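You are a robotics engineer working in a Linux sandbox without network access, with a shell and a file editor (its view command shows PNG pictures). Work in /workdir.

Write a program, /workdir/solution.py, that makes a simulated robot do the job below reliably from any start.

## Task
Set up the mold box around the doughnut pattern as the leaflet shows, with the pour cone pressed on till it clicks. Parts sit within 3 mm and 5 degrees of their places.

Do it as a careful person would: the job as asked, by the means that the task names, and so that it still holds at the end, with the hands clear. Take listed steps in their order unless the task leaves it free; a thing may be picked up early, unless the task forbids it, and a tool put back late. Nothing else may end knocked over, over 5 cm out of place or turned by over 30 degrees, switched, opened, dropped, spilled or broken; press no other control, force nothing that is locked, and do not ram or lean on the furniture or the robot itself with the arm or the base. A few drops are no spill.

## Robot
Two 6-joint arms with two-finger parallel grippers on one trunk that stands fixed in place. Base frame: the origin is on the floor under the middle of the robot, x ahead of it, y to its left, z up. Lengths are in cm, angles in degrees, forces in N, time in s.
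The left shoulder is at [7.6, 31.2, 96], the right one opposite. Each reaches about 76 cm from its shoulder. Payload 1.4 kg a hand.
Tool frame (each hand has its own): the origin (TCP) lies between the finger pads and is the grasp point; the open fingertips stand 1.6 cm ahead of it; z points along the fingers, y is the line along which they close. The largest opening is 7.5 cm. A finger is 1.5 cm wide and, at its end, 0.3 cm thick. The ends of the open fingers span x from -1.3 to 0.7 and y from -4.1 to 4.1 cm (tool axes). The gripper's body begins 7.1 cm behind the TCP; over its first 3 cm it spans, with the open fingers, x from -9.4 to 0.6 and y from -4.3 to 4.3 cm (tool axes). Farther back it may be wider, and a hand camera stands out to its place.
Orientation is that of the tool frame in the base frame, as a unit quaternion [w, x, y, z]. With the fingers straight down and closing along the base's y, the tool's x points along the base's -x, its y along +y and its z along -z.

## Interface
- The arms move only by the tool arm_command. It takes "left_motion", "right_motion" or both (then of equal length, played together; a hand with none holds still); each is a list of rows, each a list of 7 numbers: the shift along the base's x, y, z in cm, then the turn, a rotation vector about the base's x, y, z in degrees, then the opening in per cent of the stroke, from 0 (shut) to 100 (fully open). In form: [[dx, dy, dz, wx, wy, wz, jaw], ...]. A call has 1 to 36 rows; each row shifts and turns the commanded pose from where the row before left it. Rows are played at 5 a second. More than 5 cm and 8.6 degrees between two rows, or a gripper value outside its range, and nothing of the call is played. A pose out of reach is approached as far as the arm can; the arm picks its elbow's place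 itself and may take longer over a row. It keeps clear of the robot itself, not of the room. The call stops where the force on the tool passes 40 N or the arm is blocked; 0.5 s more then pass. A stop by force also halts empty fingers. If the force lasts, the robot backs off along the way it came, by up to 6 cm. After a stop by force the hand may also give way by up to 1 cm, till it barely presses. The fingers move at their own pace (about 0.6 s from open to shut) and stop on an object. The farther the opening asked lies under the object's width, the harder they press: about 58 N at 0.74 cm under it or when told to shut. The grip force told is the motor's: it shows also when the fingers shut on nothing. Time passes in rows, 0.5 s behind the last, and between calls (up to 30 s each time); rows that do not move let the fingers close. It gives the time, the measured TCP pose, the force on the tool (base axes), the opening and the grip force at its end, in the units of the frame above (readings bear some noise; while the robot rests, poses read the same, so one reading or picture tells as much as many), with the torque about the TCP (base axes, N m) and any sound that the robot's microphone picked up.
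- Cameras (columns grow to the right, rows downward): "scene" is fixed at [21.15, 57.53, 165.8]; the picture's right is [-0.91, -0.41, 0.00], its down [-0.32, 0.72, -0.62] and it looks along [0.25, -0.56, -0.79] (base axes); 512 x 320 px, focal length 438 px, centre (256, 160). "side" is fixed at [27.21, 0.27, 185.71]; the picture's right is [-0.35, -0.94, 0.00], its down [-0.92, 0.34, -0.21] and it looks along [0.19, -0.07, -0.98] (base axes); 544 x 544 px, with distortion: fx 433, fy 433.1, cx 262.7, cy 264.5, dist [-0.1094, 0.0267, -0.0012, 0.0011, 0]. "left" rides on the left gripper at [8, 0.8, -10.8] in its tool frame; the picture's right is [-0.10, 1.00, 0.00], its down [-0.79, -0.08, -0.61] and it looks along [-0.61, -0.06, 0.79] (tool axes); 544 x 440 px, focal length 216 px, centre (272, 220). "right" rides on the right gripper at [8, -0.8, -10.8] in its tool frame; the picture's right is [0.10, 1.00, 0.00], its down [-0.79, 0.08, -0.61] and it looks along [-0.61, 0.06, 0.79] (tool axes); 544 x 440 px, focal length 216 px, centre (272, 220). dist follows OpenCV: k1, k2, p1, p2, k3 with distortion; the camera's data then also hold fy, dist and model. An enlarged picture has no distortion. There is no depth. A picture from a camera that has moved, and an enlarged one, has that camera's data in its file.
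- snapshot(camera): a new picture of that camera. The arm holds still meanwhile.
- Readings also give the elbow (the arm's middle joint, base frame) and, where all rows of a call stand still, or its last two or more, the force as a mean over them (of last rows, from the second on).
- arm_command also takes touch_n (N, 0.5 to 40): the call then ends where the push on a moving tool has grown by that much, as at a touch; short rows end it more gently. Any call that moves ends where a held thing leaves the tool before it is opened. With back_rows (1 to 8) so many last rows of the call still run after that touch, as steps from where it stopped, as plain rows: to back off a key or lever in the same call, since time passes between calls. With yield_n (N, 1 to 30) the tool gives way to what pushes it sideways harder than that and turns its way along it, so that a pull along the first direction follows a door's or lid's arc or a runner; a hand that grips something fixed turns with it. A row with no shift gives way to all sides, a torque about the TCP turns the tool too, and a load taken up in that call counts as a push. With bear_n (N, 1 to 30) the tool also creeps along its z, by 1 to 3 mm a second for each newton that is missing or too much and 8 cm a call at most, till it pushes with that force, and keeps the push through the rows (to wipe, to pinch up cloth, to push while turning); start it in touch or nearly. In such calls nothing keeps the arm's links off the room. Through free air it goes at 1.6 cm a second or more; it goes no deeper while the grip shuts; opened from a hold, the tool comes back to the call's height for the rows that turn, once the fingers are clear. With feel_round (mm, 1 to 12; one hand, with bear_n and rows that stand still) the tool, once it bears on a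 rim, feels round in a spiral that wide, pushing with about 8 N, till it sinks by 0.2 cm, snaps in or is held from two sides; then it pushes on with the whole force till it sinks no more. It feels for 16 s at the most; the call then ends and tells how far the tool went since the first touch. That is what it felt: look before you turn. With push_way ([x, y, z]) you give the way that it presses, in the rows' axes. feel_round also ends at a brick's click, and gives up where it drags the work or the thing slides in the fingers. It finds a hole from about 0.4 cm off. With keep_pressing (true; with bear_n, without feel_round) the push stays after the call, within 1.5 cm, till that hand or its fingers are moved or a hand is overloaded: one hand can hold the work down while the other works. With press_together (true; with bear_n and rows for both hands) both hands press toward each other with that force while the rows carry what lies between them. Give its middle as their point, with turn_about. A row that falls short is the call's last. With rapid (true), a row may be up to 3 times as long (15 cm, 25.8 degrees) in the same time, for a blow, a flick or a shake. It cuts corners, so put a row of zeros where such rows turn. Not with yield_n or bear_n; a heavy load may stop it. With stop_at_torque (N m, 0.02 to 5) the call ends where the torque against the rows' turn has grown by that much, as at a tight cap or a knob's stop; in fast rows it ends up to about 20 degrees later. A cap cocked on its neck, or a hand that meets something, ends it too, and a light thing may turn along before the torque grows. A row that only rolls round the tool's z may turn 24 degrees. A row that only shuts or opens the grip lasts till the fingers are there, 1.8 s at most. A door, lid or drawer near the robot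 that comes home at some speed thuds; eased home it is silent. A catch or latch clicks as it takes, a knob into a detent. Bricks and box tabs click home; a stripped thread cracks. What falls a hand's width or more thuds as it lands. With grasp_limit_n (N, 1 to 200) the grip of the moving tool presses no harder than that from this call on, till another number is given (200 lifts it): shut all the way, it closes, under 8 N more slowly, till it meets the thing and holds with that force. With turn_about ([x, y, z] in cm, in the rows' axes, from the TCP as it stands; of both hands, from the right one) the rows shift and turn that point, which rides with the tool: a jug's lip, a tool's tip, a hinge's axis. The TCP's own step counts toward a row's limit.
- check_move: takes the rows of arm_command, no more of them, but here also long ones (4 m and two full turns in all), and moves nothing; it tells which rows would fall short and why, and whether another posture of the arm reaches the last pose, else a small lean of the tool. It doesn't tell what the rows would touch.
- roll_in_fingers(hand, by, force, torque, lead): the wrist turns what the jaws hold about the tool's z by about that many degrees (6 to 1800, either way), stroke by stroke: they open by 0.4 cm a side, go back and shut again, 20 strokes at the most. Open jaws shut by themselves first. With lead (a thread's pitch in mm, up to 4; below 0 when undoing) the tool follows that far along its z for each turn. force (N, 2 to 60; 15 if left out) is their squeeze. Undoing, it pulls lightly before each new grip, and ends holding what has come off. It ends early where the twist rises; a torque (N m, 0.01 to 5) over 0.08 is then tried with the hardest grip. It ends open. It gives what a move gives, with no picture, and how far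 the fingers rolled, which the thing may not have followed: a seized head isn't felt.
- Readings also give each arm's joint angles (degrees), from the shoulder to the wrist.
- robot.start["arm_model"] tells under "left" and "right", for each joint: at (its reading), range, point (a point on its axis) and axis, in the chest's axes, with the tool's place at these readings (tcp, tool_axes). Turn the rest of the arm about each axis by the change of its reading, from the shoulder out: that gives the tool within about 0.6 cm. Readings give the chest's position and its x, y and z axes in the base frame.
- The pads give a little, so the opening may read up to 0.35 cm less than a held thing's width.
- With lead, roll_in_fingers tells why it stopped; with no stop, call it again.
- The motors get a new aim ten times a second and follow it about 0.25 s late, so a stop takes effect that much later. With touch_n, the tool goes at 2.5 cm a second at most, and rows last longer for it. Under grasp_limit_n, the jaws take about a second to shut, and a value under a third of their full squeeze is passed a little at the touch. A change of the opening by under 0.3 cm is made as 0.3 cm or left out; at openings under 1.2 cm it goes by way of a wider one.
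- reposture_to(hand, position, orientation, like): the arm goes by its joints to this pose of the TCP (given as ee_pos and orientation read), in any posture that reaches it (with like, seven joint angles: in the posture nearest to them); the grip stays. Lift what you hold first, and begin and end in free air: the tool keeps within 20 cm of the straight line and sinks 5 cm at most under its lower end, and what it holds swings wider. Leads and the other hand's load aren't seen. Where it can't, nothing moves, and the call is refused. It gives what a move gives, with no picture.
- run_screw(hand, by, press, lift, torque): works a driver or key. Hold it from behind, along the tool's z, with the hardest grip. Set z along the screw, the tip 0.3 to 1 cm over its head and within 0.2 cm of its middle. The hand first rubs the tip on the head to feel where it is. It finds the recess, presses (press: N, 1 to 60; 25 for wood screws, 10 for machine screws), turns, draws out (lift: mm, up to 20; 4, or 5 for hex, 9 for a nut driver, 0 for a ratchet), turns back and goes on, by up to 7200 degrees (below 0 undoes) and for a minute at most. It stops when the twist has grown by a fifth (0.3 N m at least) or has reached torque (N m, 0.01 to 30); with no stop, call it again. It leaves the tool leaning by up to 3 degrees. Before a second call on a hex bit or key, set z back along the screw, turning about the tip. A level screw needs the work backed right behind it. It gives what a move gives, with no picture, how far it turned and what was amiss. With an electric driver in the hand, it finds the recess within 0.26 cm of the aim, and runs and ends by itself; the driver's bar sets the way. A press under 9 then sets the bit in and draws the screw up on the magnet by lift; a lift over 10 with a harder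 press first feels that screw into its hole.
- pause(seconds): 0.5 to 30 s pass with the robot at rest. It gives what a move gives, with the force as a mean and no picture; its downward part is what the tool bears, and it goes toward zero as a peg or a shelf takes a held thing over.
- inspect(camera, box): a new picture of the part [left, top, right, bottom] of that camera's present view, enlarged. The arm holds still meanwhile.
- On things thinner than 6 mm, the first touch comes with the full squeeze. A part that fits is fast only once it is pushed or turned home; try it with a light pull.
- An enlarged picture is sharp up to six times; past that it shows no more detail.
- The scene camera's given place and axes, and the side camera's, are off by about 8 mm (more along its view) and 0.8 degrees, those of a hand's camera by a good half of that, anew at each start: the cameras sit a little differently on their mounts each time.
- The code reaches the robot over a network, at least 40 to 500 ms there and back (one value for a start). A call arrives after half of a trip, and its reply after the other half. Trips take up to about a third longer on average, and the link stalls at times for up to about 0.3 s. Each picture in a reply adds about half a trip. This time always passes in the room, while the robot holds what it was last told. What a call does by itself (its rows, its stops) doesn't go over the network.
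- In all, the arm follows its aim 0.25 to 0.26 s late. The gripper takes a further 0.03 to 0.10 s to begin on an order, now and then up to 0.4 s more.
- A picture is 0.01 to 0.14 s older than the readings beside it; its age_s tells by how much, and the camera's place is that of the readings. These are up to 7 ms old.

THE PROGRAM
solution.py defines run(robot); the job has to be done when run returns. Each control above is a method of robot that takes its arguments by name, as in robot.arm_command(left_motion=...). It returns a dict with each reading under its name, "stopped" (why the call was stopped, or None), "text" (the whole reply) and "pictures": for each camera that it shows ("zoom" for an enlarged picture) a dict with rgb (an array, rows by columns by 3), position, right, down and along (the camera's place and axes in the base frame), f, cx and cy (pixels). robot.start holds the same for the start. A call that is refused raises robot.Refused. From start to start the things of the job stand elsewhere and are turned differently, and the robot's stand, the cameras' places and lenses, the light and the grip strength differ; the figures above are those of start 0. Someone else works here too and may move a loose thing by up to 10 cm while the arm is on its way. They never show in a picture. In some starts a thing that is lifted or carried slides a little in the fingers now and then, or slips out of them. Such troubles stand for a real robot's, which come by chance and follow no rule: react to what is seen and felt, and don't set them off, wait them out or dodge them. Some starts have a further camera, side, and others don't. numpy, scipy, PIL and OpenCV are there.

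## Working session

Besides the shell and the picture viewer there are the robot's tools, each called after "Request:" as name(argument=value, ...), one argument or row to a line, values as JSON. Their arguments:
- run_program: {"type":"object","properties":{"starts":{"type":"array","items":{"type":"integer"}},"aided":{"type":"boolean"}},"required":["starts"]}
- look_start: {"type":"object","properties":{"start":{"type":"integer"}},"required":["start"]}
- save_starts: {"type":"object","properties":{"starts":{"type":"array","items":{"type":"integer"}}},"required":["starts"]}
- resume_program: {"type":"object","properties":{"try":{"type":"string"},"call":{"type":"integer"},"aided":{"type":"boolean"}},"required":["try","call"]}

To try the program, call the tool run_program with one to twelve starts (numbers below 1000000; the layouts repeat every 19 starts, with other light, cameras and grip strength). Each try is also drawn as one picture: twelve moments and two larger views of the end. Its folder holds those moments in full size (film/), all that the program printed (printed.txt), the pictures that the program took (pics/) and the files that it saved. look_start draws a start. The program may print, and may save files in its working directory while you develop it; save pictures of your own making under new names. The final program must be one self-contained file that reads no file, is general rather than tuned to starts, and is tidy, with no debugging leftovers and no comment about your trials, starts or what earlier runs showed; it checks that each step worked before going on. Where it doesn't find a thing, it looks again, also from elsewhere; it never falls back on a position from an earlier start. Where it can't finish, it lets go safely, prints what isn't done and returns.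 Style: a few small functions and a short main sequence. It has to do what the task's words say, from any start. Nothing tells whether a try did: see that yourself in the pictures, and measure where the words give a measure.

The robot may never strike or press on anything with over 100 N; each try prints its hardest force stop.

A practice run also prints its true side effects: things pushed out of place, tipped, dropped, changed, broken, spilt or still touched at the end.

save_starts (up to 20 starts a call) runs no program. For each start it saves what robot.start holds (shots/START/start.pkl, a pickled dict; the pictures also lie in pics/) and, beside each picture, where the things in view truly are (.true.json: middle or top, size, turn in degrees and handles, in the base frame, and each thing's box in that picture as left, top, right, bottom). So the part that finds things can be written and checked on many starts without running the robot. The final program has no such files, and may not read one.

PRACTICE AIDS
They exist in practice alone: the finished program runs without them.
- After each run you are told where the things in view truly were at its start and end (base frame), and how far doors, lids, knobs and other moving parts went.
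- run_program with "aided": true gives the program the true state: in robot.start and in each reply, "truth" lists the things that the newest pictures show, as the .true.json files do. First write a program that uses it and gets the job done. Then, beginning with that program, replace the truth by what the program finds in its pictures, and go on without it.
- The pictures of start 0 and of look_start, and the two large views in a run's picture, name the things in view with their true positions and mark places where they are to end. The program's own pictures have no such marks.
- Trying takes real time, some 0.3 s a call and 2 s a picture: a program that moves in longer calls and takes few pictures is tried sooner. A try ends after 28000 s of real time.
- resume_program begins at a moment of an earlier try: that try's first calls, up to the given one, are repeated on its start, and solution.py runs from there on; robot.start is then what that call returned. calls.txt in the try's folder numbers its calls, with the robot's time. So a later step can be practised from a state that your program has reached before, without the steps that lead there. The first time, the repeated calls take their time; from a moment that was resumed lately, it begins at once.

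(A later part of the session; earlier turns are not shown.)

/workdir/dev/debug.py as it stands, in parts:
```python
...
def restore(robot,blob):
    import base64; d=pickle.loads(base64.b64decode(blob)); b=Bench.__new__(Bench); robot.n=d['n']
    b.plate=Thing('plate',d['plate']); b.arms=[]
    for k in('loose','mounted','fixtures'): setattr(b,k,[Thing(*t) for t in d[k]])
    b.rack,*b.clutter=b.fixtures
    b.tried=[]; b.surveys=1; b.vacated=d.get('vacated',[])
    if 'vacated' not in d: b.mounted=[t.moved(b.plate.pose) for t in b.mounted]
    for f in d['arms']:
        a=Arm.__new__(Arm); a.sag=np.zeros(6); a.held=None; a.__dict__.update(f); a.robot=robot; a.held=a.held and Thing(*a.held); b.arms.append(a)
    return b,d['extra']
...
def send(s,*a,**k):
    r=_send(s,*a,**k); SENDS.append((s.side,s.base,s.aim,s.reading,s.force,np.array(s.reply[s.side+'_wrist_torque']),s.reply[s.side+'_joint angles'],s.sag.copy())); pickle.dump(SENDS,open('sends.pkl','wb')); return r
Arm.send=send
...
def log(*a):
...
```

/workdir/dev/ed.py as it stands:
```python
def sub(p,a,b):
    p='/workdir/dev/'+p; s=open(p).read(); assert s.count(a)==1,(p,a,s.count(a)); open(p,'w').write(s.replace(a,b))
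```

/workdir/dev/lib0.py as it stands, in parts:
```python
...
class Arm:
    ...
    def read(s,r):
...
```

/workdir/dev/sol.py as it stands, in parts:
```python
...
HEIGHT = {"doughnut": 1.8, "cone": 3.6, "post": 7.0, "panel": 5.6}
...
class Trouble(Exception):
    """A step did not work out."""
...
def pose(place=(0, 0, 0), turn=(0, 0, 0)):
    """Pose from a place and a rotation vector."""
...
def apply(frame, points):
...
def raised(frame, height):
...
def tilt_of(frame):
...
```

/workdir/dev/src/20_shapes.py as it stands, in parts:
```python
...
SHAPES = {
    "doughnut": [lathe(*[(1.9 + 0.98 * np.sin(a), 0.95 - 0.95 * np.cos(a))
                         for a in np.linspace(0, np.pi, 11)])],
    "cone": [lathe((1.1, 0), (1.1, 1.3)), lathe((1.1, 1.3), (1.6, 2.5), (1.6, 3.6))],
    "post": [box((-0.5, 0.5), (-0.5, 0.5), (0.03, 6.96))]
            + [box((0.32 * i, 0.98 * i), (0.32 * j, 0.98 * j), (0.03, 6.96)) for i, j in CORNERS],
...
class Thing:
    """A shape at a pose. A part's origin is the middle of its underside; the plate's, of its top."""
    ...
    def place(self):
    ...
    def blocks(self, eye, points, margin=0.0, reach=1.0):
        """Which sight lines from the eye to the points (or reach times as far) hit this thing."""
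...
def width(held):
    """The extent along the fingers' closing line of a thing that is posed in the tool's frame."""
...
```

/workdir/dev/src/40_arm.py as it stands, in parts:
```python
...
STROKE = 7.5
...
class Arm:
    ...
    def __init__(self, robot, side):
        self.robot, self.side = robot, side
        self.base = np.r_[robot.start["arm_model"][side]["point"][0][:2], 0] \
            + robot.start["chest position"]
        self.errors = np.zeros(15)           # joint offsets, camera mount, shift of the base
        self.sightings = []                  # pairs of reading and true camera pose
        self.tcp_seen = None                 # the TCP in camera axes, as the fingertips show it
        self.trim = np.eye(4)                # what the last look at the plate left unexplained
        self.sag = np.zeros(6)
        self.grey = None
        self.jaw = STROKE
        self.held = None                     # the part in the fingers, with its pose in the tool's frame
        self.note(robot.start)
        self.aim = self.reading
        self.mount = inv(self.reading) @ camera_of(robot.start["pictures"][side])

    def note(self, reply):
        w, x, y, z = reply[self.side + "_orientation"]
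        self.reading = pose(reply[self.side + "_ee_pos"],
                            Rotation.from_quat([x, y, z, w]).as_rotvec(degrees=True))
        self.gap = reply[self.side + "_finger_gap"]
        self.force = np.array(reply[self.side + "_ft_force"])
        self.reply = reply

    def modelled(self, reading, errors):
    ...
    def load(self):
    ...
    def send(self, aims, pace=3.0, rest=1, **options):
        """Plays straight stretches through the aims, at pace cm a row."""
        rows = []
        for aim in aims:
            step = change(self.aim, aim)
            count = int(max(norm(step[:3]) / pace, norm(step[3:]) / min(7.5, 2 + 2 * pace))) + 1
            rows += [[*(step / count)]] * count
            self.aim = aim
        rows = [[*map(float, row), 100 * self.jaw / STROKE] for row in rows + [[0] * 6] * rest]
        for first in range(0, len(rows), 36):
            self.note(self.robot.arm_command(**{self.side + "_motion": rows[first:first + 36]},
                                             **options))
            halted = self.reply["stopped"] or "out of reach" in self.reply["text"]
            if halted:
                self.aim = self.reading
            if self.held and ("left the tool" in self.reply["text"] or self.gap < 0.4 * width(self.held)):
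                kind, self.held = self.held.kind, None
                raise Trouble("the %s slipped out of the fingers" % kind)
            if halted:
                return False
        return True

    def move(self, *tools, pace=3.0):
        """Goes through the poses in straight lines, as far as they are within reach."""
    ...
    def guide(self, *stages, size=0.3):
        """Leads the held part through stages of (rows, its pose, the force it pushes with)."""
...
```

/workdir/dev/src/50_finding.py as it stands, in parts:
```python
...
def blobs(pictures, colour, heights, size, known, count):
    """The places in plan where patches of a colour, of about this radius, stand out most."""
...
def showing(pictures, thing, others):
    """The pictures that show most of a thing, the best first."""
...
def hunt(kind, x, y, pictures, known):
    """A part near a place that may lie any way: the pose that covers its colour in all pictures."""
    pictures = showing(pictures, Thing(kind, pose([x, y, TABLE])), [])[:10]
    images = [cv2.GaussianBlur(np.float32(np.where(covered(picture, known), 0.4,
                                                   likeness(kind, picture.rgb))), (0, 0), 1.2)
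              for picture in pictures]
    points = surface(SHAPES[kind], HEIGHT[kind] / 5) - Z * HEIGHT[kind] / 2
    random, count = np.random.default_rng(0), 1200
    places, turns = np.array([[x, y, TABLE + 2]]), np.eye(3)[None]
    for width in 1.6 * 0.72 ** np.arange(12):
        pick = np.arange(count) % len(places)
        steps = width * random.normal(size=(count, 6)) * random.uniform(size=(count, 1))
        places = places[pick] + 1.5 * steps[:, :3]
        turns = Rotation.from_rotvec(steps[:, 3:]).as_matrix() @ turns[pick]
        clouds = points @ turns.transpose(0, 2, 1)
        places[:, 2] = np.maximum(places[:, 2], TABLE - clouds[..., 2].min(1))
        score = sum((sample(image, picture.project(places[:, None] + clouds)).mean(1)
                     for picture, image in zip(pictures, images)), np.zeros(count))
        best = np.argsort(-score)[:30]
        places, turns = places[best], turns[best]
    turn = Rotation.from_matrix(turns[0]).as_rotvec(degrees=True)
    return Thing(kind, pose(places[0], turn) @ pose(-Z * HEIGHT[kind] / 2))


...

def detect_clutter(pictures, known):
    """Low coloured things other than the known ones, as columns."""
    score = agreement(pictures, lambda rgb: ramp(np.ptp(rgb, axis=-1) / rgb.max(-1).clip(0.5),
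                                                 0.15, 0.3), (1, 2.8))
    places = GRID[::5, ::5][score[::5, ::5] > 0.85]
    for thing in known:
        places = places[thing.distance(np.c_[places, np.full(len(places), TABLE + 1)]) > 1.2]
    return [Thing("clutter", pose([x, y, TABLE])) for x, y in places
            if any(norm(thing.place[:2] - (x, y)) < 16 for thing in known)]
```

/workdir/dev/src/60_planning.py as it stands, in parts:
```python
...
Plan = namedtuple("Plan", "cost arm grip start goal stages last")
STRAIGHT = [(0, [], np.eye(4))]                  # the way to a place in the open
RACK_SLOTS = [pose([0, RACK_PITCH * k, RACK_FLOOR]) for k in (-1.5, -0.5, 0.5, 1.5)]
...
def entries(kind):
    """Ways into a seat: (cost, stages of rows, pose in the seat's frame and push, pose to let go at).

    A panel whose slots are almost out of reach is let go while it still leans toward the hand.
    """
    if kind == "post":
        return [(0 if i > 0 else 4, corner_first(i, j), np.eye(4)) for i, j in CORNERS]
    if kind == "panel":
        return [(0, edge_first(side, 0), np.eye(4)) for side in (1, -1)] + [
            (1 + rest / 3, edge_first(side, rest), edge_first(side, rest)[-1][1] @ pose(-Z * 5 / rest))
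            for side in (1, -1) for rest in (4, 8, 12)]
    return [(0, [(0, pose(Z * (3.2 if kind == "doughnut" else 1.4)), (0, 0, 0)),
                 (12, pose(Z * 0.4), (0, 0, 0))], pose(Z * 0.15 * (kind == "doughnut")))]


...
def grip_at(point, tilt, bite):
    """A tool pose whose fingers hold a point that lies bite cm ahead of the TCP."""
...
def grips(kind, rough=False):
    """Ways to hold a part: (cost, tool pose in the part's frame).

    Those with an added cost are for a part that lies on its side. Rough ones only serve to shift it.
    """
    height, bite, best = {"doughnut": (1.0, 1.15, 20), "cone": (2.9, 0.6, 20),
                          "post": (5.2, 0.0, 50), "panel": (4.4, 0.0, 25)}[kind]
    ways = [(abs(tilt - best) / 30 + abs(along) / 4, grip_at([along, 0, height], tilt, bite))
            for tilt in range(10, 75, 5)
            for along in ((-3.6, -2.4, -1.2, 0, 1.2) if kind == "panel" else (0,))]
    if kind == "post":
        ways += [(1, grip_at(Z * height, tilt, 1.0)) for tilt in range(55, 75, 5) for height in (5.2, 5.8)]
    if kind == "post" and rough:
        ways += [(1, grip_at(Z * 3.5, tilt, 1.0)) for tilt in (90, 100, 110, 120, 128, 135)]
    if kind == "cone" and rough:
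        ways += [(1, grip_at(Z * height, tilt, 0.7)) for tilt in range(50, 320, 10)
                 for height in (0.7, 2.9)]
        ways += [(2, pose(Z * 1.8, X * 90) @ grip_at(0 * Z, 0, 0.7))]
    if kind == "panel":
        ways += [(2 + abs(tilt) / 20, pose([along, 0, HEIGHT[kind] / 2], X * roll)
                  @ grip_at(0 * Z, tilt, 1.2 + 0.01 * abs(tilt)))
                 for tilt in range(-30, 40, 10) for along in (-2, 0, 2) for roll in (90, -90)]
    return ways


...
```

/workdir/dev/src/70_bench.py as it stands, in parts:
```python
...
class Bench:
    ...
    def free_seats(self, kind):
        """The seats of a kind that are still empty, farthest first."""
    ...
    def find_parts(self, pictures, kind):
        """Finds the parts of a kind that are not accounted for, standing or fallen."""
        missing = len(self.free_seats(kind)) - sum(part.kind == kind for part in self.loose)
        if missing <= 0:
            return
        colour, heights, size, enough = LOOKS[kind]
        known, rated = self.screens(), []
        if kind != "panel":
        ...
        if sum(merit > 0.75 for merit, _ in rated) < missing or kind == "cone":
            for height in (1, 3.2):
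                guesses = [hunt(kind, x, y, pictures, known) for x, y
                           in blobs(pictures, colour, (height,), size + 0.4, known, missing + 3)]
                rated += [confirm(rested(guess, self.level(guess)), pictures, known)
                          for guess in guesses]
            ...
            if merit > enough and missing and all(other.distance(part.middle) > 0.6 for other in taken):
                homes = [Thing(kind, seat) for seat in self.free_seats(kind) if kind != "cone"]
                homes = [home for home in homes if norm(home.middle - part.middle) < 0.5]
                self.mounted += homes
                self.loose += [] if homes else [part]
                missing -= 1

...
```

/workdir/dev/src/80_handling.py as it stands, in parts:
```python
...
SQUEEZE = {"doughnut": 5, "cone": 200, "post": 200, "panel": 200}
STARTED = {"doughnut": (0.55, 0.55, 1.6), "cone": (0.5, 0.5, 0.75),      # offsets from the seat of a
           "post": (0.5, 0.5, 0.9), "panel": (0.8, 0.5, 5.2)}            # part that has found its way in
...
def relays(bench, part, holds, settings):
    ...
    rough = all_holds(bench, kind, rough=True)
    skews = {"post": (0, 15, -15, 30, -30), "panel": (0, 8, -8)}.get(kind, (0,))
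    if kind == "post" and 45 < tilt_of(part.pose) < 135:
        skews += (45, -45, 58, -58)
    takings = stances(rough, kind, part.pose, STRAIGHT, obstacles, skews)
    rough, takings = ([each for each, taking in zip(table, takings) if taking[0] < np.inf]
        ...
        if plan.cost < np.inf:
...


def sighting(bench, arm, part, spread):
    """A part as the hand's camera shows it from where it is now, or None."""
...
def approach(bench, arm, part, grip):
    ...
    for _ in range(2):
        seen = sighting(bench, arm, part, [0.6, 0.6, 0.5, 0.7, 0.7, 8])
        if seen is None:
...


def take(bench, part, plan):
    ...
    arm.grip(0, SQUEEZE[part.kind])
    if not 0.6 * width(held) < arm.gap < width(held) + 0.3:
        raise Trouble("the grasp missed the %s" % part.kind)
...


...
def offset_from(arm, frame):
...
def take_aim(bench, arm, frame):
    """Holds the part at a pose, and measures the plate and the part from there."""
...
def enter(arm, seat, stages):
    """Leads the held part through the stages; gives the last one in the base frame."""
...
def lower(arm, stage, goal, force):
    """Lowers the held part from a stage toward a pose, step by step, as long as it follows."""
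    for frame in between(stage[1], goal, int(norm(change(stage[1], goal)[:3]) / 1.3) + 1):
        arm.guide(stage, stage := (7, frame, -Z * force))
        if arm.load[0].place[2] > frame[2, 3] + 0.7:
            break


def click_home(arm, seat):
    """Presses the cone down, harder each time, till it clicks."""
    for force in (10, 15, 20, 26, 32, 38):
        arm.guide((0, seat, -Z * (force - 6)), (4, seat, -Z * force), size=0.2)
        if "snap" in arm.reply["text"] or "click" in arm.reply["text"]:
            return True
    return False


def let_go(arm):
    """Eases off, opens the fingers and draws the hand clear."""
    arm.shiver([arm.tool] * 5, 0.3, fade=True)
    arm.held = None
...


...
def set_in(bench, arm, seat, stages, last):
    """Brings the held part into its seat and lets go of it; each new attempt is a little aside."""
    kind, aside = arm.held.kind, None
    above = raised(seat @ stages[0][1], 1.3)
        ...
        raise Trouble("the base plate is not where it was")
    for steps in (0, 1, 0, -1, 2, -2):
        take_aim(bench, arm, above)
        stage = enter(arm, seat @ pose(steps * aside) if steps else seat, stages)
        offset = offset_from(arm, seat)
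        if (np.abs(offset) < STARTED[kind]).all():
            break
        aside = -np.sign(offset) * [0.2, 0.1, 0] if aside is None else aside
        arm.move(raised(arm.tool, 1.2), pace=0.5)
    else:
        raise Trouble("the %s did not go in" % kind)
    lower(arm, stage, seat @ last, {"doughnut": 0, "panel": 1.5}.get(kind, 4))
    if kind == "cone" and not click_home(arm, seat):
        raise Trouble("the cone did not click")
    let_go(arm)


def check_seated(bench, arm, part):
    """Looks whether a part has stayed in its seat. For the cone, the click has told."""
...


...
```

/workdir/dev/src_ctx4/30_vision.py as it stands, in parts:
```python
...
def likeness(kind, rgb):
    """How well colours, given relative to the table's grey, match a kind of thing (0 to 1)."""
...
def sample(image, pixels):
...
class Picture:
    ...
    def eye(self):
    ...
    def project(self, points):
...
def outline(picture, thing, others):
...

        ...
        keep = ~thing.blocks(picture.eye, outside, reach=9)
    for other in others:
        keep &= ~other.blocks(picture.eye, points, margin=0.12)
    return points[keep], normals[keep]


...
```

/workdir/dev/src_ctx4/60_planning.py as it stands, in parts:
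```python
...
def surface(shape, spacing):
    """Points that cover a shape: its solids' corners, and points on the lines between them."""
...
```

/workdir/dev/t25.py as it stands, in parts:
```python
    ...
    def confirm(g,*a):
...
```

View /workdir/pics/m.png

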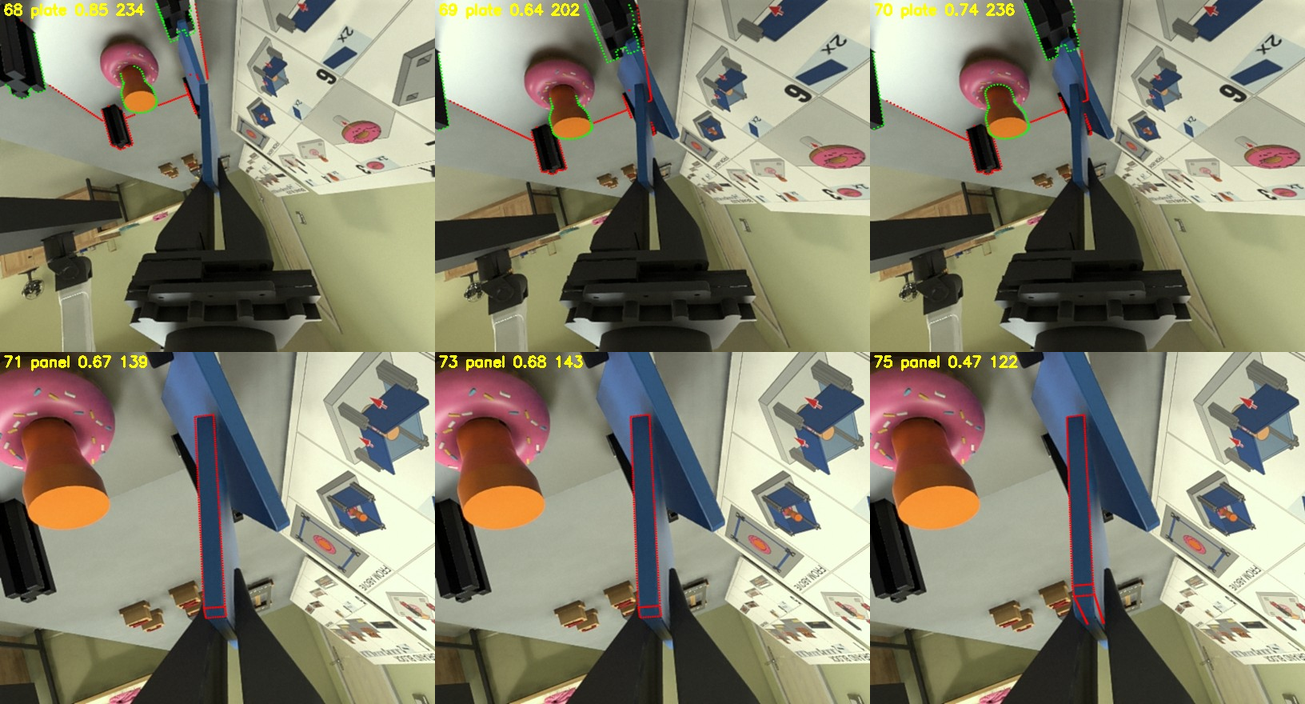

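```bash
cd /workdir/dev; export OMP_NUM_THREADS=1; python3 - <<'E'
from ed import sub
# black on black
sub('src/30_vision.py','''    for other in others:
        keep &= ~other.blocks(picture.eye, points, margin=0.12)
''','''    for other in others:
        merges = other.kind == thing.kind == "post"          # black shows no edge before black
        keep &= ~other.blocks(picture.eye, points, margin=0.12, reach=9 if merges else 1)
''')
# the click may come in any call
sub('src/40_arm.py','''        self.jaw = STROKE
''','''        self.jaw = STROKE
        self.clicked = False
''')
sub('src/40_arm.py','''        self.force = np.array(reply[self.side + "_ft_force"])
        self.reply = reply
''','''        self.reply = reply
''')
sub('src/40_arm.py','''            halted = self.reply["stopped"] or "out of reach" in self.reply["text"]
            if halted:
                self.aim = self.reading
            if self.held and ("left the tool" in self.reply["text"] or self.gap < 0.4 * width(self.held)):
''','''            text = self.reply["text"]
            self.clicked |= "snap" in text or "click" in text
            halted = self.reply["stopped"] or "out of reach" in text
            if halted:
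                self.aim = self.reading
            if self.held and ("left the tool" in text or self.gap < 0.4 * width(self.held)):
''')
sub('src/80_handling.py','''    for force in (10, 15, 20, 26, 32, 38):
        arm.guide((0, seat, -Z * (force - 6)), (4, seat, -Z * force), size=0.2)
        if "snap" in arm.reply["text"] or "click" in arm.reply["text"]:
            return True
    return False
''','''    for force in (10, 15, 20, 26, 32, 38):
        if not arm.clicked:
            arm.guide((0, seat, -Z * (force - 6)), (4, seat, -Z * force), size=0.2)
    return arm.clicked
''')
sub('src/80_handling.py','''    """Lowers the held part from a stage toward a pose, step by step, as long as it follows."""
''','''    """Lowers the held part from a stage to a pose, step by step; tells whether it has followed."""
''')
sub('src/80_handling.py','''        if arm.load[0].place[2] > frame[2, 3] + 0.7:
            break
''','''        if arm.load[0].place[2] > frame[2, 3] + 0.7:
            return False
    return True
''')
s=open('src/80_handling.py').read(); i=s.index('    for steps in (0, 1, 0'); j=s.index('def check_seated')
s=s[:i]+'''    for steps in (0, 1, 0, -1, 2, -2):
        take_aim(bench, arm, above)
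        arm.clicked = False
        stage = enter(arm, seat @ pose(steps * aside), stages)
        offset = offset_from(arm, seat)
        if ((np.abs(offset) < STARTED[kind]).all() and lower(arm, stage, seat @ last, PUSH[kind])
                and (kind != "cone" or click_home(arm, seat))):
            return let_go(arm)
        aside = aside if aside.any() else -np.sign(offset) * [0.2, 0.1, 0]
        arm.move(raised(arm.tool, max(1.2, above[2, 3] - arm.load[0].place[2] - 1)), pace=0.5)
    raise Trouble("the %s did not go in" % kind)


'''+s[j:]
s=s.replace("kind, aside = arm.held.kind, None","kind, aside = arm.held.kind, np.zeros(3)")
s=s.replace('''STARTED = {''','''PUSH = {"doughnut": 2, "cone": 4, "post": 4, "panel": 1.5}
STARTED = {''')
s=s.replace("seen = sighting(bench, arm, part, [0.6, 0.6, 0.5, 0.7, 0.7, 8])","seen = sighting(bench, arm, part, [0.6, 0.6, 0.5, 1.2, 1.2, 8])")
s=s.replace('''    skews = {"post": (0, 15, -15, 30, -30), "panel": (0, 8, -8)}.get(kind, (0,))
    if kind == "post" and 45 < tilt_of(part.pose) < 135:
        skews += (45, -45, 58, -58)
''','''    skews = (0, 8, -8) if kind in ("post", "panel") else (0,)
    if kind == "post" and 45 < tilt_of(part.pose) < 135:
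        skews = (0, 15, -15, 30, -30, 45, -45, 58, -58)
''')
s=s.replace("arm.gap < width(held) + 0.3","arm.gap < width(held) + (0.3 if plan.stages else 0.6)")
open('src/80_handling.py','w').write(s)
sub('src/60_planning.py','''for tilt in (90, 100, 110, 120, 128, 135)]
''','''for tilt in (90, 100, 110, 120, 128, 135)]
        ways += [(2, pose(turn=Z * yaw) @ grip_at(Z * 5.2, tilt, 0.6))
                 for tilt in range(40, 70, 5) for yaw in (30, 45, 60)]
''')
sub('src/60_planning.py','''pose(Z * 0.15 * (kind == "doughnut")))]''','''np.eye(4))]''')
# finding the doughnut in any pose, and parts in or over their seats
sub('src/50_finding.py','''    points = surface(SHAPES[kind], HEIGHT[kind] / 5) - Z * HEIGHT[kind] / 2
''','''    points = surface(SHAPES[kind], HEIGHT[kind] / 5) - Z * HEIGHT[kind] / 2
    points = points[norm(points[:, :2], axis=1) > 1.6] if kind == "doughnut" else points
''')
sub('src/50_finding.py','''def detect_clutter''','''def oriented(doughnut, pictures, known):
    """The doughnut, turned over if need be so that its own z points to the side with the icing."""
    angles = np.radians(np.arange(0, 360, 15))
    crest = apply(doughnut.pose, [(1.9 * np.cos(a), 1.9 * np.sin(a), 0.9) for a in angles]) + 0.8 * Z
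    iced = np.mean([likeness("icing", sample(picture.rgb, picture.project(crest)))
                    for picture in showing(pictures, doughnut, known)[:4]]) > 0.25
    flip = pose(Z * HEIGHT["doughnut"], Y * 180)
    return doughnut if iced == (tilt_of(doughnut.pose) < 90) else Thing("doughnut", doughnut.pose @ flip)


def detect_clutter''')
sub('src/70_bench.py','''            for height in (1, 3.2):
                guesses = [hunt(kind, x, y, pictures, known) for x, y
                           in blobs(pictures, colour, (height,), size + 0.4, known, missing + 3)]
''','''            rated += [confirm(Thing(kind, raised(seat, lift)), pictures, known, 0.3)
                      for seat in self.free_seats(kind)
                      for lift in (np.arange(0, 5.5, 0.7) if kind == "panel" else (0,))]
            for height in (1, 3.2):
                guesses = [hunt(kind, x, y, pictures, known) for x, y
                           in blobs(pictures, kind, (height,), size + 0.4, known, missing + 3)]
''')
sub('src/70_bench.py','''                homes = [Thing''','''                part = oriented(part, pictures, known) if kind == "doughnut" else part
                homes = [Thing''')
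sub('src/70_bench.py','''                homes = [home for home in homes if norm(home.middle - part.middle) < 0.5]
''','''                homes = [home for home in homes if norm(home.middle - part.middle) < 0.5
                         and part.pose[2, 2] > 0.98]
''')
sub('debug.py',"s.force,np.array","s.reply[s.side+'_ft_force'],np.array")
sub('debug.py',"a.held=None; a.__dict__","a.held=None; a.clicked=False; a.__dict__")
sub('m2.py',"def let_go(arm):\n    if DBG.get('enter'): print('  letgo z %.2f'%arm.load[0].place[2],arm.force.round(0))\n","def let_go(arm):\n    if arm.held: log('  letgo z %.2f'%arm.load[0].place[2])\n")
E
./build.sh;  V=1 python3 t25.py 043_start70:s102 043_start63:s190 043_start72:s85 | grep -v -E "^ +(post|cone|panel)"; ls ../runs/043_start73/ck_s*;  V=1 python3 t25.py 043_start73:s370 | grep -v -E "^ +(post|cone)" | awk '$NF>0.3 || /start/'
```

```text
    doughnut [54.   3.8 74.9] 0 0.51
    doughnut [76.8 -7.2 74.9] 0 0.13
    doughnut [ 80.2 -15.8  74.9] 0 0.03
    doughnut [52.2 -0.8 74.9] 0 0.00
    doughnut [ 87.2 -22.5  74.9] 0 0.15
    doughnut [52.6  3.5 77.1] 0 0.99
    doughnut [52.5  3.5 77.5] 171 0.94
    doughnut [ 50.4 -37.6  76.2] 44 0.34
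    doughnut [48.8 -9.9 76.2] 80 0.42
    doughnut [ 42.2 -37.3  76.7] 118 0.37
    doughnut [52.5  3.5 77.1] 0 0.99
    doughnut [51.9 57.5 75.2] 9 0.33
    doughnut [48.8 -9.9 76.3] 81 0.36
    doughnut [ 50.4 -37.6  76.2] 44 0.33
043_start70 43s [52.64  3.55 76.2 ] 1 [8, 8] 9 1 []
    doughnut [61.   2.2 74.9] 0 0.20
    doughnut [91.8 -2.  74.9] 0 0.01
    doughnut [58.8  6.5 74.9] 0 0.16
    doughnut [62.  -2.5 74.9] 0 0.05
    doughnut [58.1  1.  77.1] 0 0.31
    doughnut [47.2 55.2 74.9] 0 0.41
    doughnut [53.4 55.1 75.2] 9 0.46
    doughnut [ 58.7 -40.4  76.2] 44 0.28
    doughnut [ 50.6 -40.7  76.7] 118 0.39
    doughnut [ 46.6 -12.3  76.8] 81 0.37
    doughnut [58.8  1.7 78.4] 44 0.42
    doughnut [ 58.7 -40.5  76.2] 44 0.31
    doughnut [ 50.6 -40.7  76.7] 118 0.38
043_start63 41s [58.15  0.96 76.2 ] 5 [6, 8] 9 0 []
    doughnut [86.  -5.2 74.9] 0 0.11
    doughnut [82.8  3.2 74.9] 0 0.03
    doughnut [82.5 -2.  74.9] 0 0.01
    doughnut [87.5  3.8 74.9] 0 0.28
    doughnut [52.2 11.1 77.1] 0 0.00
    doughnut [ 51.3 -30.4  76.2] 44 0.29
    doughnut [50.3 -6.7 74.9] 0 0.74
    doughnut [ 69.1 -11.1  76.2] 90 0.63
    doughnut [ 42.7 -30.8  76.6] 62 0.49
    doughnut [ 69.2 -11.1  76.2] 93 0.55
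    doughnut [ 51.3 -30.4  76.2] 44 0.28
    doughnut [ 51.6 -37.1  76.2] 44 0.25
    doughnut [ 42.9 -30.6  76.2] 44 0.34
043_start72 44s [52.24 11.11 76.2 ] 2 [8, 7] 10 0 [('doughnut', array([ -1.8, -17.8,  -1.3]), 180, array([-0., -0., -1.]))]
../runs/043_start73/ck_s370.pkl
../runs/043_start73/ck_s487.pkl
../runs/043_start73/ck_s76.pkl
    panels [54.5 22.  74.5] 0 0.73
    panels [55.9 17.8 74.5] 0 0.48
    panels [55.  21.2 74.5] 0 0.77
    panels [54.1 24.7 74.5] 0 0.46
043_start73 26s [46.58  2.57 76.2 ] 3 [8, 8] 3 6 []
```

```bash
cd /workdir/dev; wc -l src/*.py; cat build.sh; ls /workdir/runs | tail -20
```

```text
   90 src/10_geometry.py
  126 src/20_shapes.py
  219 src/30_vision.py
  230 src/40_arm.py
  191 src/50_finding.py
  152 src/60_planning.py
  191 src/70_bench.py
  249 src/80_handling.py
   42 src/90_main.py
 1490 total
#!/bin/bash
# usage: build.sh [extra files appended for development]
cd /workdir/dev; cat src/*.py "$@" > /workdir/solution.py; cat src/*.py > sol.py; python3 -m py_compile /workdir/solution.py
035_start55
036_start55
037_start55
038_start45
039_start41
040_start50
041_start55
042_start55
043_start57
043_start61
043_start63
043_start64
043_start66
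043_start68
043_start70
043_start71
043_start72
043_start73
043_start74
043_start75
```

```bash
cd /workdir/dev; cat src/10_geometry.py src/20_shapes.py src/30_vision.py
```

```text
"""Sets up the mold box: doughnut, pour cone, four corner posts, four panels.

Everything is measured with the hand cameras, by fitting the parts' outlines to the pictures.
The base plate doubles as the target against which each arm is calibrated. The tight fits are
entered edge first, so that the soft wrist can slide them home. Units: cm, degrees, N.
"""
import itertools
from collections import namedtuple

import cv2
import numpy as np
from numpy.linalg import inv, norm
from scipy.optimize import least_squares
from scipy.spatial import ConvexHull
from scipy.spatial.transform import Rotation

X, Y, Z = np.eye(3)
TABLE = 74.0                    # height given to the table; the calibration absorbs any difference
PLATE_TOP = 2.2
SOCKET_DEPTH = 1.4
SOCKET_OFFSET = 6.0
PIN_SHOULDER = 1.8
PIN_TIP = 2.75
RACK_FLOOR = 0.5
RACK_TOP = 1.7
RACK_PITCH = 3.6
HEIGHT = {"doughnut": 1.8, "cone": 3.6, "post": 7.0, "panel": 5.6}
PANEL_THICKNESS = 0.5


class Trouble(Exception):
    """A step did not work out."""


# ---------------------------------------------------------------- poses (4 x 4 matrices)

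def pose(place=(0, 0, 0), turn=(0, 0, 0)):
    """Pose from a place and a rotation vector."""
    frame = np.eye(4)
    frame[:3, :3] = cv2.Rodrigues(np.radians(np.array(turn, float)))[0]
    frame[:3, 3] = place
    return frame


def apply(frame, points):
    return np.asarray(points, float) @ frame[:3, :3].T + frame[:3, 3]


def change(start, end):
    """Shift and rotation vector, in the outer axes, that take one pose to another."""
    turn = Rotation.from_matrix(end[:3, :3] @ start[:3, :3].T).as_rotvec(degrees=True)
    return np.r_[end[:3, 3] - start[:3, 3], turn]


def changed(frame, step):
    """Inverse of change()."""
    result = pose(turn=step[3:]) @ frame
    result[:3, 3] = frame[:3, 3] + step[:3]
    return result


def between(start, end, count):
    """So many poses that lead evenly from one pose up to and including another."""
    return [changed(start, change(start, end) * (k + 1) / count) for k in range(count)]


def raised(frame, height):
    return pose(Z * height) @ frame


def backed(tool, distance):
    """The tool drawn back from what is between its fingers, as steeply upward as they allow."""
    across = tool[:3, 1]
    way = Z - across * across[2] if abs(across[2]) < 0.9 else -tool[:3, 2]
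    return pose(way / norm(way) * distance) @ tool


def yaw_of(frame):
    return np.degrees(np.arctan2(frame[1, 0], frame[0, 0]))


def tilt_of(frame):
    return np.degrees(np.arccos(np.clip(frame[2, 2], -1, 1)))


def tool_pose(place, heading, tilt):
    """Fingers down, swung forward by tilt, toward the given compass heading."""
    return pose(place, Z * heading) @ pose(turn=Y * (180 - tilt))


# ---------------------------------------------------------------- shapes (lists of convex solids)

class Solid:
    def __init__(self, corners):
        hull = ConvexHull(corners)
        self.corners = hull.points[hull.vertices]
        self.planes = np.unique(hull.equations.round(4), axis=0)


def box(xs, ys, zs):
    return Solid(list(itertools.product(xs, ys, zs)))


def lathe(*profile):
    angles = np.linspace(0, 2 * np.pi, 32, endpoint=False)
    return Solid([(r * np.cos(a), r * np.sin(a), z) for r, z in profile for a in angles])


def finger(side):
    """Sections along a finger: z, its far and near edge in x, its thickness."""
    sections = [(1.6, -0.6, 0.62, 0.28), (0.0, -2.0, 0.66, 0.55), (-2.6, -4.4, 0.72, 1.2),
                (-5.4, -10.0, 0.9, 2.3), (-7.1, -10.0, 0.9, 2.3)]
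    rings = [[(x, side * y, z) for x in (far, near) for y in (0, thick)]
             for z, far, near, thick in sections]
    return [Solid(a + b) for a, b in zip(rings, rings[1:])]


CORNERS = [(1, 1), (1, -1), (-1, 1), (-1, -1)]
SHAPES = {
    "doughnut": [lathe(*[(1.9 + 0.98 * np.sin(a), 0.95 - 0.95 * np.cos(a))
                         for a in np.linspace(0, np.pi, 11)])],
    "cone": [lathe((1.1, 0), (1.1, 1.3)), lathe((1.1, 1.3), (1.6, 2.5), (1.6, 3.6))],
    "post": [box((-0.5, 0.5), (-0.5, 0.5), (0.03, 6.96))]
            + [box((0.32 * i, 0.98 * i), (0.32 * j, 0.98 * j), (0.03, 6.96)) for i, j in CORNERS],
    "panel": [Solid([(i * x, j * 0.25, z) for i, j in CORNERS
                     for x, z in ((5.25, 0), (5.45, 0.2), (5.45, 5.4), (5.25, 5.6))])],
    "plate": [box((-8.5, 8.5), (-8.5, 8.5), (-0.001, 0))]
             + [box(SOCKET_OFFSET * i + np.array([-1.035, 1.035]),
                    SOCKET_OFFSET * j + np.array([-1.035, 1.035]), (-0.001, 0)) for i, j in CORNERS],
    "pin": [lathe((0.8, 0), (0.8, PIN_SHOULDER), (0.3, PIN_TIP))],
    "rack": [box((-4.5, 4.5), (-7, 7), (0, RACK_TOP))],
    "clutter": [box((-0.6, 0.6), (-0.6, 0.6), (0, 3.3))],
    "left finger": finger(1),
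    "right finger": finger(-1),
    "palm": [box((-10, 1), (-4.5, 4.5), (-16, -6.3))],
    "camera": [box((7.0, 10.6), (-2.2, 2.2), (-13.5, -10.0)), box((1, 7), (-1.3, 1.3), (-13, -11))],
    "slab": [box((-8.5, 8.5), (-8.5, 8.5), (-PLATE_TOP, 0))],
}


class Thing:
    """A shape at a pose. A part's origin is the middle of its underside; the plate's, of its top."""

    def __init__(self, kind, frame, shape=None):
        self.kind, self.pose = kind, frame
        self.shape = SHAPES[kind] if shape is None else shape
        self.radius = max(norm(solid.corners, axis=1).max() for solid in self.shape)

    @property
    def place(self):
        return self.pose[:3, 3]

    @property
    def middle(self):
        return apply(self.pose, Z * HEIGHT.get(self.kind, 0) / 2)

    def moved(self, motion):
        return Thing(self.kind, motion @ self.pose, self.shape)

    def corners(self):
        return apply(self.pose, np.vstack([solid.corners for solid in self.shape]))

    def blocks(self, eye, points, margin=0.0, reach=1.0):
        """Which sight lines from the eye to the points (or reach times as far) hit this thing."""
        inward = inv(self.pose)
        eye = apply(inward, eye)
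        rays = apply(inward, points) - eye
        hit = np.zeros(len(rays), bool)
        for solid in self.shape:
            slope = rays @ solid.planes[:, :3].T + 1e-12
            cross = (margin - solid.planes[:, :3] @ eye - solid.planes[:, 3]) / slope
            enter = np.where(slope < 0, cross, 0).max(1)
            hit |= np.maximum(enter, 0) < np.where(slope > 0, cross, reach).min(1)
        return hit

    def distance(self, points):
        """A lower bound of the distance to the points; negative inside."""
        local = apply(inv(self.pose), points)
        return np.min([(local @ solid.planes[:, :3].T + solid.planes[:, 3]).max(-1)
                       for solid in self.shape], 0)


def gripper(tool, opening):
    return [Thing("left finger", tool @ pose(Y * opening / 2)),
            Thing("right finger", tool @ pose(-Y * opening / 2)), Thing("palm", tool)]



def width(held):
    """The extent along the fingers' closing line of a thing that is posed in the tool's frame."""
    return np.ptp(held.corners()[:, 1])


def surface(shape, spacing):
    """Points that cover a shape: its solids' corners, and points on the lines between them."""
    points = []
    for solid in shape:
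        corners = solid.corners[::max(1, len(solid.corners) // 16)]
        for a, b in itertools.combinations(corners, 2):
            points += list(np.linspace(a, b, int(norm(a - b) / spacing) + 2))
    points = np.array(points)
    return points[np.unique(np.rint(points / spacing), axis=0, return_index=True)[1]]


FINGER_POINTS = np.vstack([surface(finger(1)[:2], 0.45), surface(finger(1)[2:], 0.9)])
FINGER_POINTS[:, 2] = np.minimum(FINGER_POINTS[:, 2], 1.15)      # the very tips may touch things
BODY_POINTS = np.vstack([surface(SHAPES["palm"], 1.4), surface(SHAPES["camera"], 0.8) + 0.6 * X])
REAR_POINTS = np.vstack([solid.corners for solid in SHAPES["palm"] + SHAPES["camera"]]
                        + [box((-7.5, -1.5), (-3, 3), (-26, -20)).corners])


def hand_points(opening):
    left = FINGER_POINTS + Y * opening / 2
    return np.vstack([left, left * [1, -1, 1], BODY_POINTS])


# ---------------------------------------------------------------- pictures and outline fitting

def ramp(value, low, high):
    return np.clip((value - low) / (high - low), 0, 1)


def likeness(kind, rgb):
    """How well colours, given relative to the table's grey, match a kind of thing (0 to 1)."""
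    r, g, b = rgb[..., 0], rgb[..., 1], rgb[..., 2]

    def excess(one, other):
        return (one - other) / (one + other + 0.1)

    if kind in ("panel", "panels"):
        return ramp(excess(b, r), 0.08, 0.22)
    if kind == "post":
        return ramp(rgb.max(-1), 0.7, 0.35) * ramp(excess(b, r), 0.3, 0.15)
    if kind == "fingertips":
        return ramp(rgb.max(-1), 0.9, 0.5)
    if kind == "cone":
        return ramp(excess(r, b), 0.12, 0.3) * ramp(excess(g, b), 0.03, 0.12)
    if kind == "icing":
        return ramp(excess(r, g), 0.06, 0.14) * ramp(excess(b, g), 0.0, 0.05)
    return ramp(excess(r, np.minimum(g, b)), 0.07, 0.18)


def sample(image, pixels):
    flat = pixels.reshape(len(pixels), -1, 2).astype(np.float32)
    values = cv2.remap(image, flat[..., 0], flat[..., 1], cv2.INTER_LINEAR,
                       borderMode=cv2.BORDER_REPLICATE)
    return values.reshape(pixels.shape[:-1] + image.shape[2:])


def camera_of(data):
    camera = pose(data["position"])
    axes = np.c_[data["right"], data["down"], data["along"]]
    camera[:3, :3] = Rotation.from_matrix(axes).as_matrix()
    return camera


class Picture:
    """A picture with its colours relative to the table's grey and the camera's believed pose."""

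    def __init__(self, data, camera, grey, hand):
        self.rgb = data["rgb"].astype(np.float32) / np.float32(grey)
        self.size = np.array(self.rgb.shape[1::-1])
        self.focal = data["f"]
        self.centre = np.array([data["cx"], data["cy"]]) - 0.5
        self.data, self.camera, self.hand = data, camera, hand

    @property
    def eye(self):
        return self.camera[:3, 3]

    def project(self, points):
        seen = apply(inv(self.camera), points)
        return seen[..., :2] / np.maximum(seen[..., 2:], 0.01) * self.focal + self.centre

    def contains(self, pixels):
        return ((pixels > 3) & (pixels < self.size - 4)).all(-1)


def solid_outline(picture, corners):
    """Points along a convex solid's silhouette, with their outward normals in the picture."""
    depth = apply(inv(picture.camera), corners)[:, 2] - 1
    ahead = depth > 0
    if ahead.sum() < 2:
        return np.zeros((0, 3)), np.zeros((0, 2))
    share = (depth[ahead, None] / (depth[ahead, None] - depth[~ahead]))[..., None]
    cuts = corners[ahead, None] * (1 - share) + corners[~ahead] * share
    corners = np.vstack([corners[ahead], cuts.reshape(-1, 3)])
    ring = corners[cv2.convexHull(np.float32(picture.project(corners)), returnPoints=False)[:, 0]]
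    edges = np.roll(ring, -1, 0) - ring
    lengths = norm(edges, axis=1) + 1e-9
    ends = np.cumsum(lengths)
    step = 3 * norm(ring.mean(0) - picture.eye) / picture.focal
    along = np.arange(step / 2, ends[-1], step)
    k = np.searchsorted(ends, along)
    points = ring[k] + edges[k] * (1 - (ends[k] - along) / lengths[k])[:, None]
    ways = picture.project(ring[k] + edges[k]) - picture.project(ring[k])
    return points, ways[:, ::-1] * [1, -1] / (norm(ways, axis=1)[:, None] + 1e-9)


def faces_toward(solid, eye):
    """The corners of those faces of a solid that the eye sees at more than a grazing angle."""
    faces = [(plane[:3], solid.corners[np.abs(solid.corners @ plane[:3] + plane[3]) < 0.01])
             for plane in solid.planes]
    return [face for normal, face in faces
            if (eye - face.mean(0)) @ normal > 0.16 * norm(eye - face.mean(0))]


def outline(picture, thing, others):
    """The stretches of a thing's silhouette that the picture can show.

    A panel mirrors the room when it is seen edge on, so it is outlined face by face.
    """
    solids = [solid.corners for solid in thing.shape]
    if thing.kind == "panel":
        solids = faces_toward(thing.shape[0], apply(inv(thing.pose), picture.eye)) or solids
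    pieces = [solid_outline(picture, apply(thing.pose, corners)) for corners in solids]
    points, normals = (np.vstack(part) for part in zip(*pieces))
    keep = picture.contains(picture.project(points))
    points, normals = points[keep], normals[keep]
    keep = np.ones(len(points), bool)
    if thing.kind not in ("plate", "panel"):
        pixel = (points - picture.eye) @ picture.camera[:3, 2:3] / picture.focal
        outside = points + 1.5 * pixel * normals @ picture.camera[:3, :2].T
        keep = ~thing.blocks(picture.eye, outside, reach=9)
    for other in others:
        merges = other.kind == thing.kind == "post"          # black shows no edge before black
        keep &= ~other.blocks(picture.eye, points, margin=0.12, reach=9 if merges else 1)
    return points[keep], normals[keep]


def edge_evidence(picture, kinds, pixels, normals, span):
    """Offsets across the outline, and how much each looks like the thing's edge at each point."""
    step = max(0.5, span / 12)
    offsets = np.arange(-round(span / step) - 4, round(span / step) + 5) * step
    image = cv2.GaussianBlur(picture.rgb, (0, 0), max(0.6, 0.7 * step))
    line = pixels[:, None] + offsets[:, None] * normals[:, None]
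    sideways = (normals[:, ::-1] * [-1, 1])[:, None]
    colours = np.mean([sample(image, line + k * sideways) for k in (-1.2, 0, 1.2)], 0)
    contrast = norm(colours[:, 5:-3] - colours[:, 3:-5], axis=2)
    for kind in set(kinds) - {"plate"}:
        match = likeness(kind, colours[kinds == kind])
        inside, outside = match[:, :-8], match[:, 8:] * (0.4 if kind == "panel" else 1)
        contrast[kinds == kind] *= 0.5 * np.clip(inside - outside, 0, 1)
    return offsets[4:-4], contrast


def importance(slopes, spread):
    """Weights, 1 on average, that favour the few points which alone pin some movement down."""
    lever = (slopes @ inv(slopes.T @ slopes + np.diag(spread ** -2.0)) * slopes).sum(1)
    return 0.5 + 0.5 * lever / lever.mean()


def best_shift(offsets, contrast, slopes, here, spread):
    """Random search for the pose change that lays most of the outline on edges."""
    merit = contrast / (contrast + max(0.04, np.median(contrast.max(1))))
    merit *= importance(slopes, spread)[:, None]
    span, rows = offsets[-1], np.arange(len(merit))
    stiffness = np.diag(spread ** -2.0) + slopes.T @ slopes / len(merit) * (2.5 / span) ** 2
    root = np.linalg.cholesky(inv(stiffness))
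    random = np.random.default_rng(0)
    best = np.zeros((1, 7))
    for width in (1, 0.4, 0.25, 0.15, 0.1):
        trials = best[np.arange(900) % len(best)] + width * random.normal(size=(900, 7)) @ root.T
        trials = np.vstack([best, trials])
        cells = np.rint((trials @ slopes.T + span) / (offsets[1] - offsets[0])).astype(int)
        inside = (cells >= 0) & (cells < len(offsets))
        score = (merit[rows, np.clip(cells, 0, len(offsets) - 1)] * inside).mean(1)
        score -= 0.004 * (((here + trials) / spread) ** 2).sum(1)
        best = trials[np.argsort(-score)[:12]]
    return best[0]


def nearest_shift(offsets, contrast, slopes, here, spread):
    """Robust least squares on the nearest edges; also gives which points found one."""
    span, rows = offsets[-1], np.arange(len(contrast))
    k = np.argmax((contrast * np.exp(-0.5 * (offsets / span) ** 2))[:, 1:-1], 1) + 1
    before, peak, after = (contrast[rows, k + i] for i in (-1, 0, 1))
    bend = np.minimum(before - 2 * peak + after, -1e-9)
    goal = offsets[k] + 0.5 * (offsets[1] - offsets[0]) * np.clip((before - after) / bend, -1, 1)
    strength, step = ramp(peak, 0.012, 0.04) * importance(slopes, spread), np.zeros(7)
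    for scale in (0.6, 0.4, 0.25, 0.25):
        weight = strength / (1 + ((goal - slopes @ step) / (scale * span)) ** 2) ** 2
        weight *= min(0.5, 25 / len(weight))
        step = np.linalg.solve(slopes.T @ (slopes * weight[:, None]) + np.diag(spread ** -2.0),
                               slopes.T @ (weight * goal) - here / spread ** 2)
    return step, strength * (np.abs(goal - slopes @ step) < 1.5)


def fit(picture, thing, spread, others=(), span=12, pivot=None, riders=()):
    """Moves a copy of the thing till its outline, and those of its riders, lie on the picture's edges.

    spread holds the likely shifts and turns about the pivot's axes (the thing's own if left out).
    The outline may also swell or shrink a little, as blur and glare make it do.
    The copy's support is the share of the visible outline that was found, its count the points.
    """
    pivot = thing.pose if pivot is None else pivot
    spread, here, found = np.r_[spread, 1.5], np.zeros(7), np.zeros(1)

    def motion(x):
        return pivot @ pose(x[:3], x[3:6]) @ inv(pivot)

    for span in [span / 2 ** k for k in range(5) if span / 2 ** k > 4] + [4, 3, 2.5]:
        group = [each.moved(motion(here)) for each in (thing, *riders)]
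        lines = [outline(picture, each, [*others, *(rest for rest in group if rest is not each)])
                 for each in group]
        points, normals = (np.vstack(part) for part in zip(*lines))
        if len(points) < 12:
            found = np.zeros(1)
            break
        pixels, own = picture.project(points), apply(inv(motion(here)), points)
        slopes = np.array([((picture.project(apply(motion(here + nudge), own)) - pixels)
                            * normals).sum(1) / 0.001 for nudge in 0.001 * np.eye(7)]).T
        slopes[:, 6] = 1
        kinds = np.repeat([each.kind for each in group], [len(line[0]) for line in lines])
        evidence = edge_evidence(picture, kinds, pixels + here[6] * normals, normals, span)
        if span > 4:
            step = best_shift(*evidence, slopes, here, spread)
        else:
            step, found = nearest_shift(*evidence, slopes, here, spread)
        here = here + step
    result = thing.moved(motion(here))
    result.support, result.count, result.swell = found.mean(), found.sum(), here[6]
    return result


def best_fit(picture, thing, spread, others, pivot=None):
    """A fit that is tried with an ever wider search till nearly all of the outline is found."""
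    fits = []
    for span, share in ((16, 0.4), (40, 1), (80, 1.6)):
        fits.append(fit(picture, thing, np.multiply(spread, share), others, span, pivot))
        if fits[-1].support > 0.95:
            break
    return max(fits, key=lambda found: found.support - 0.03 * fits.index(found))
```

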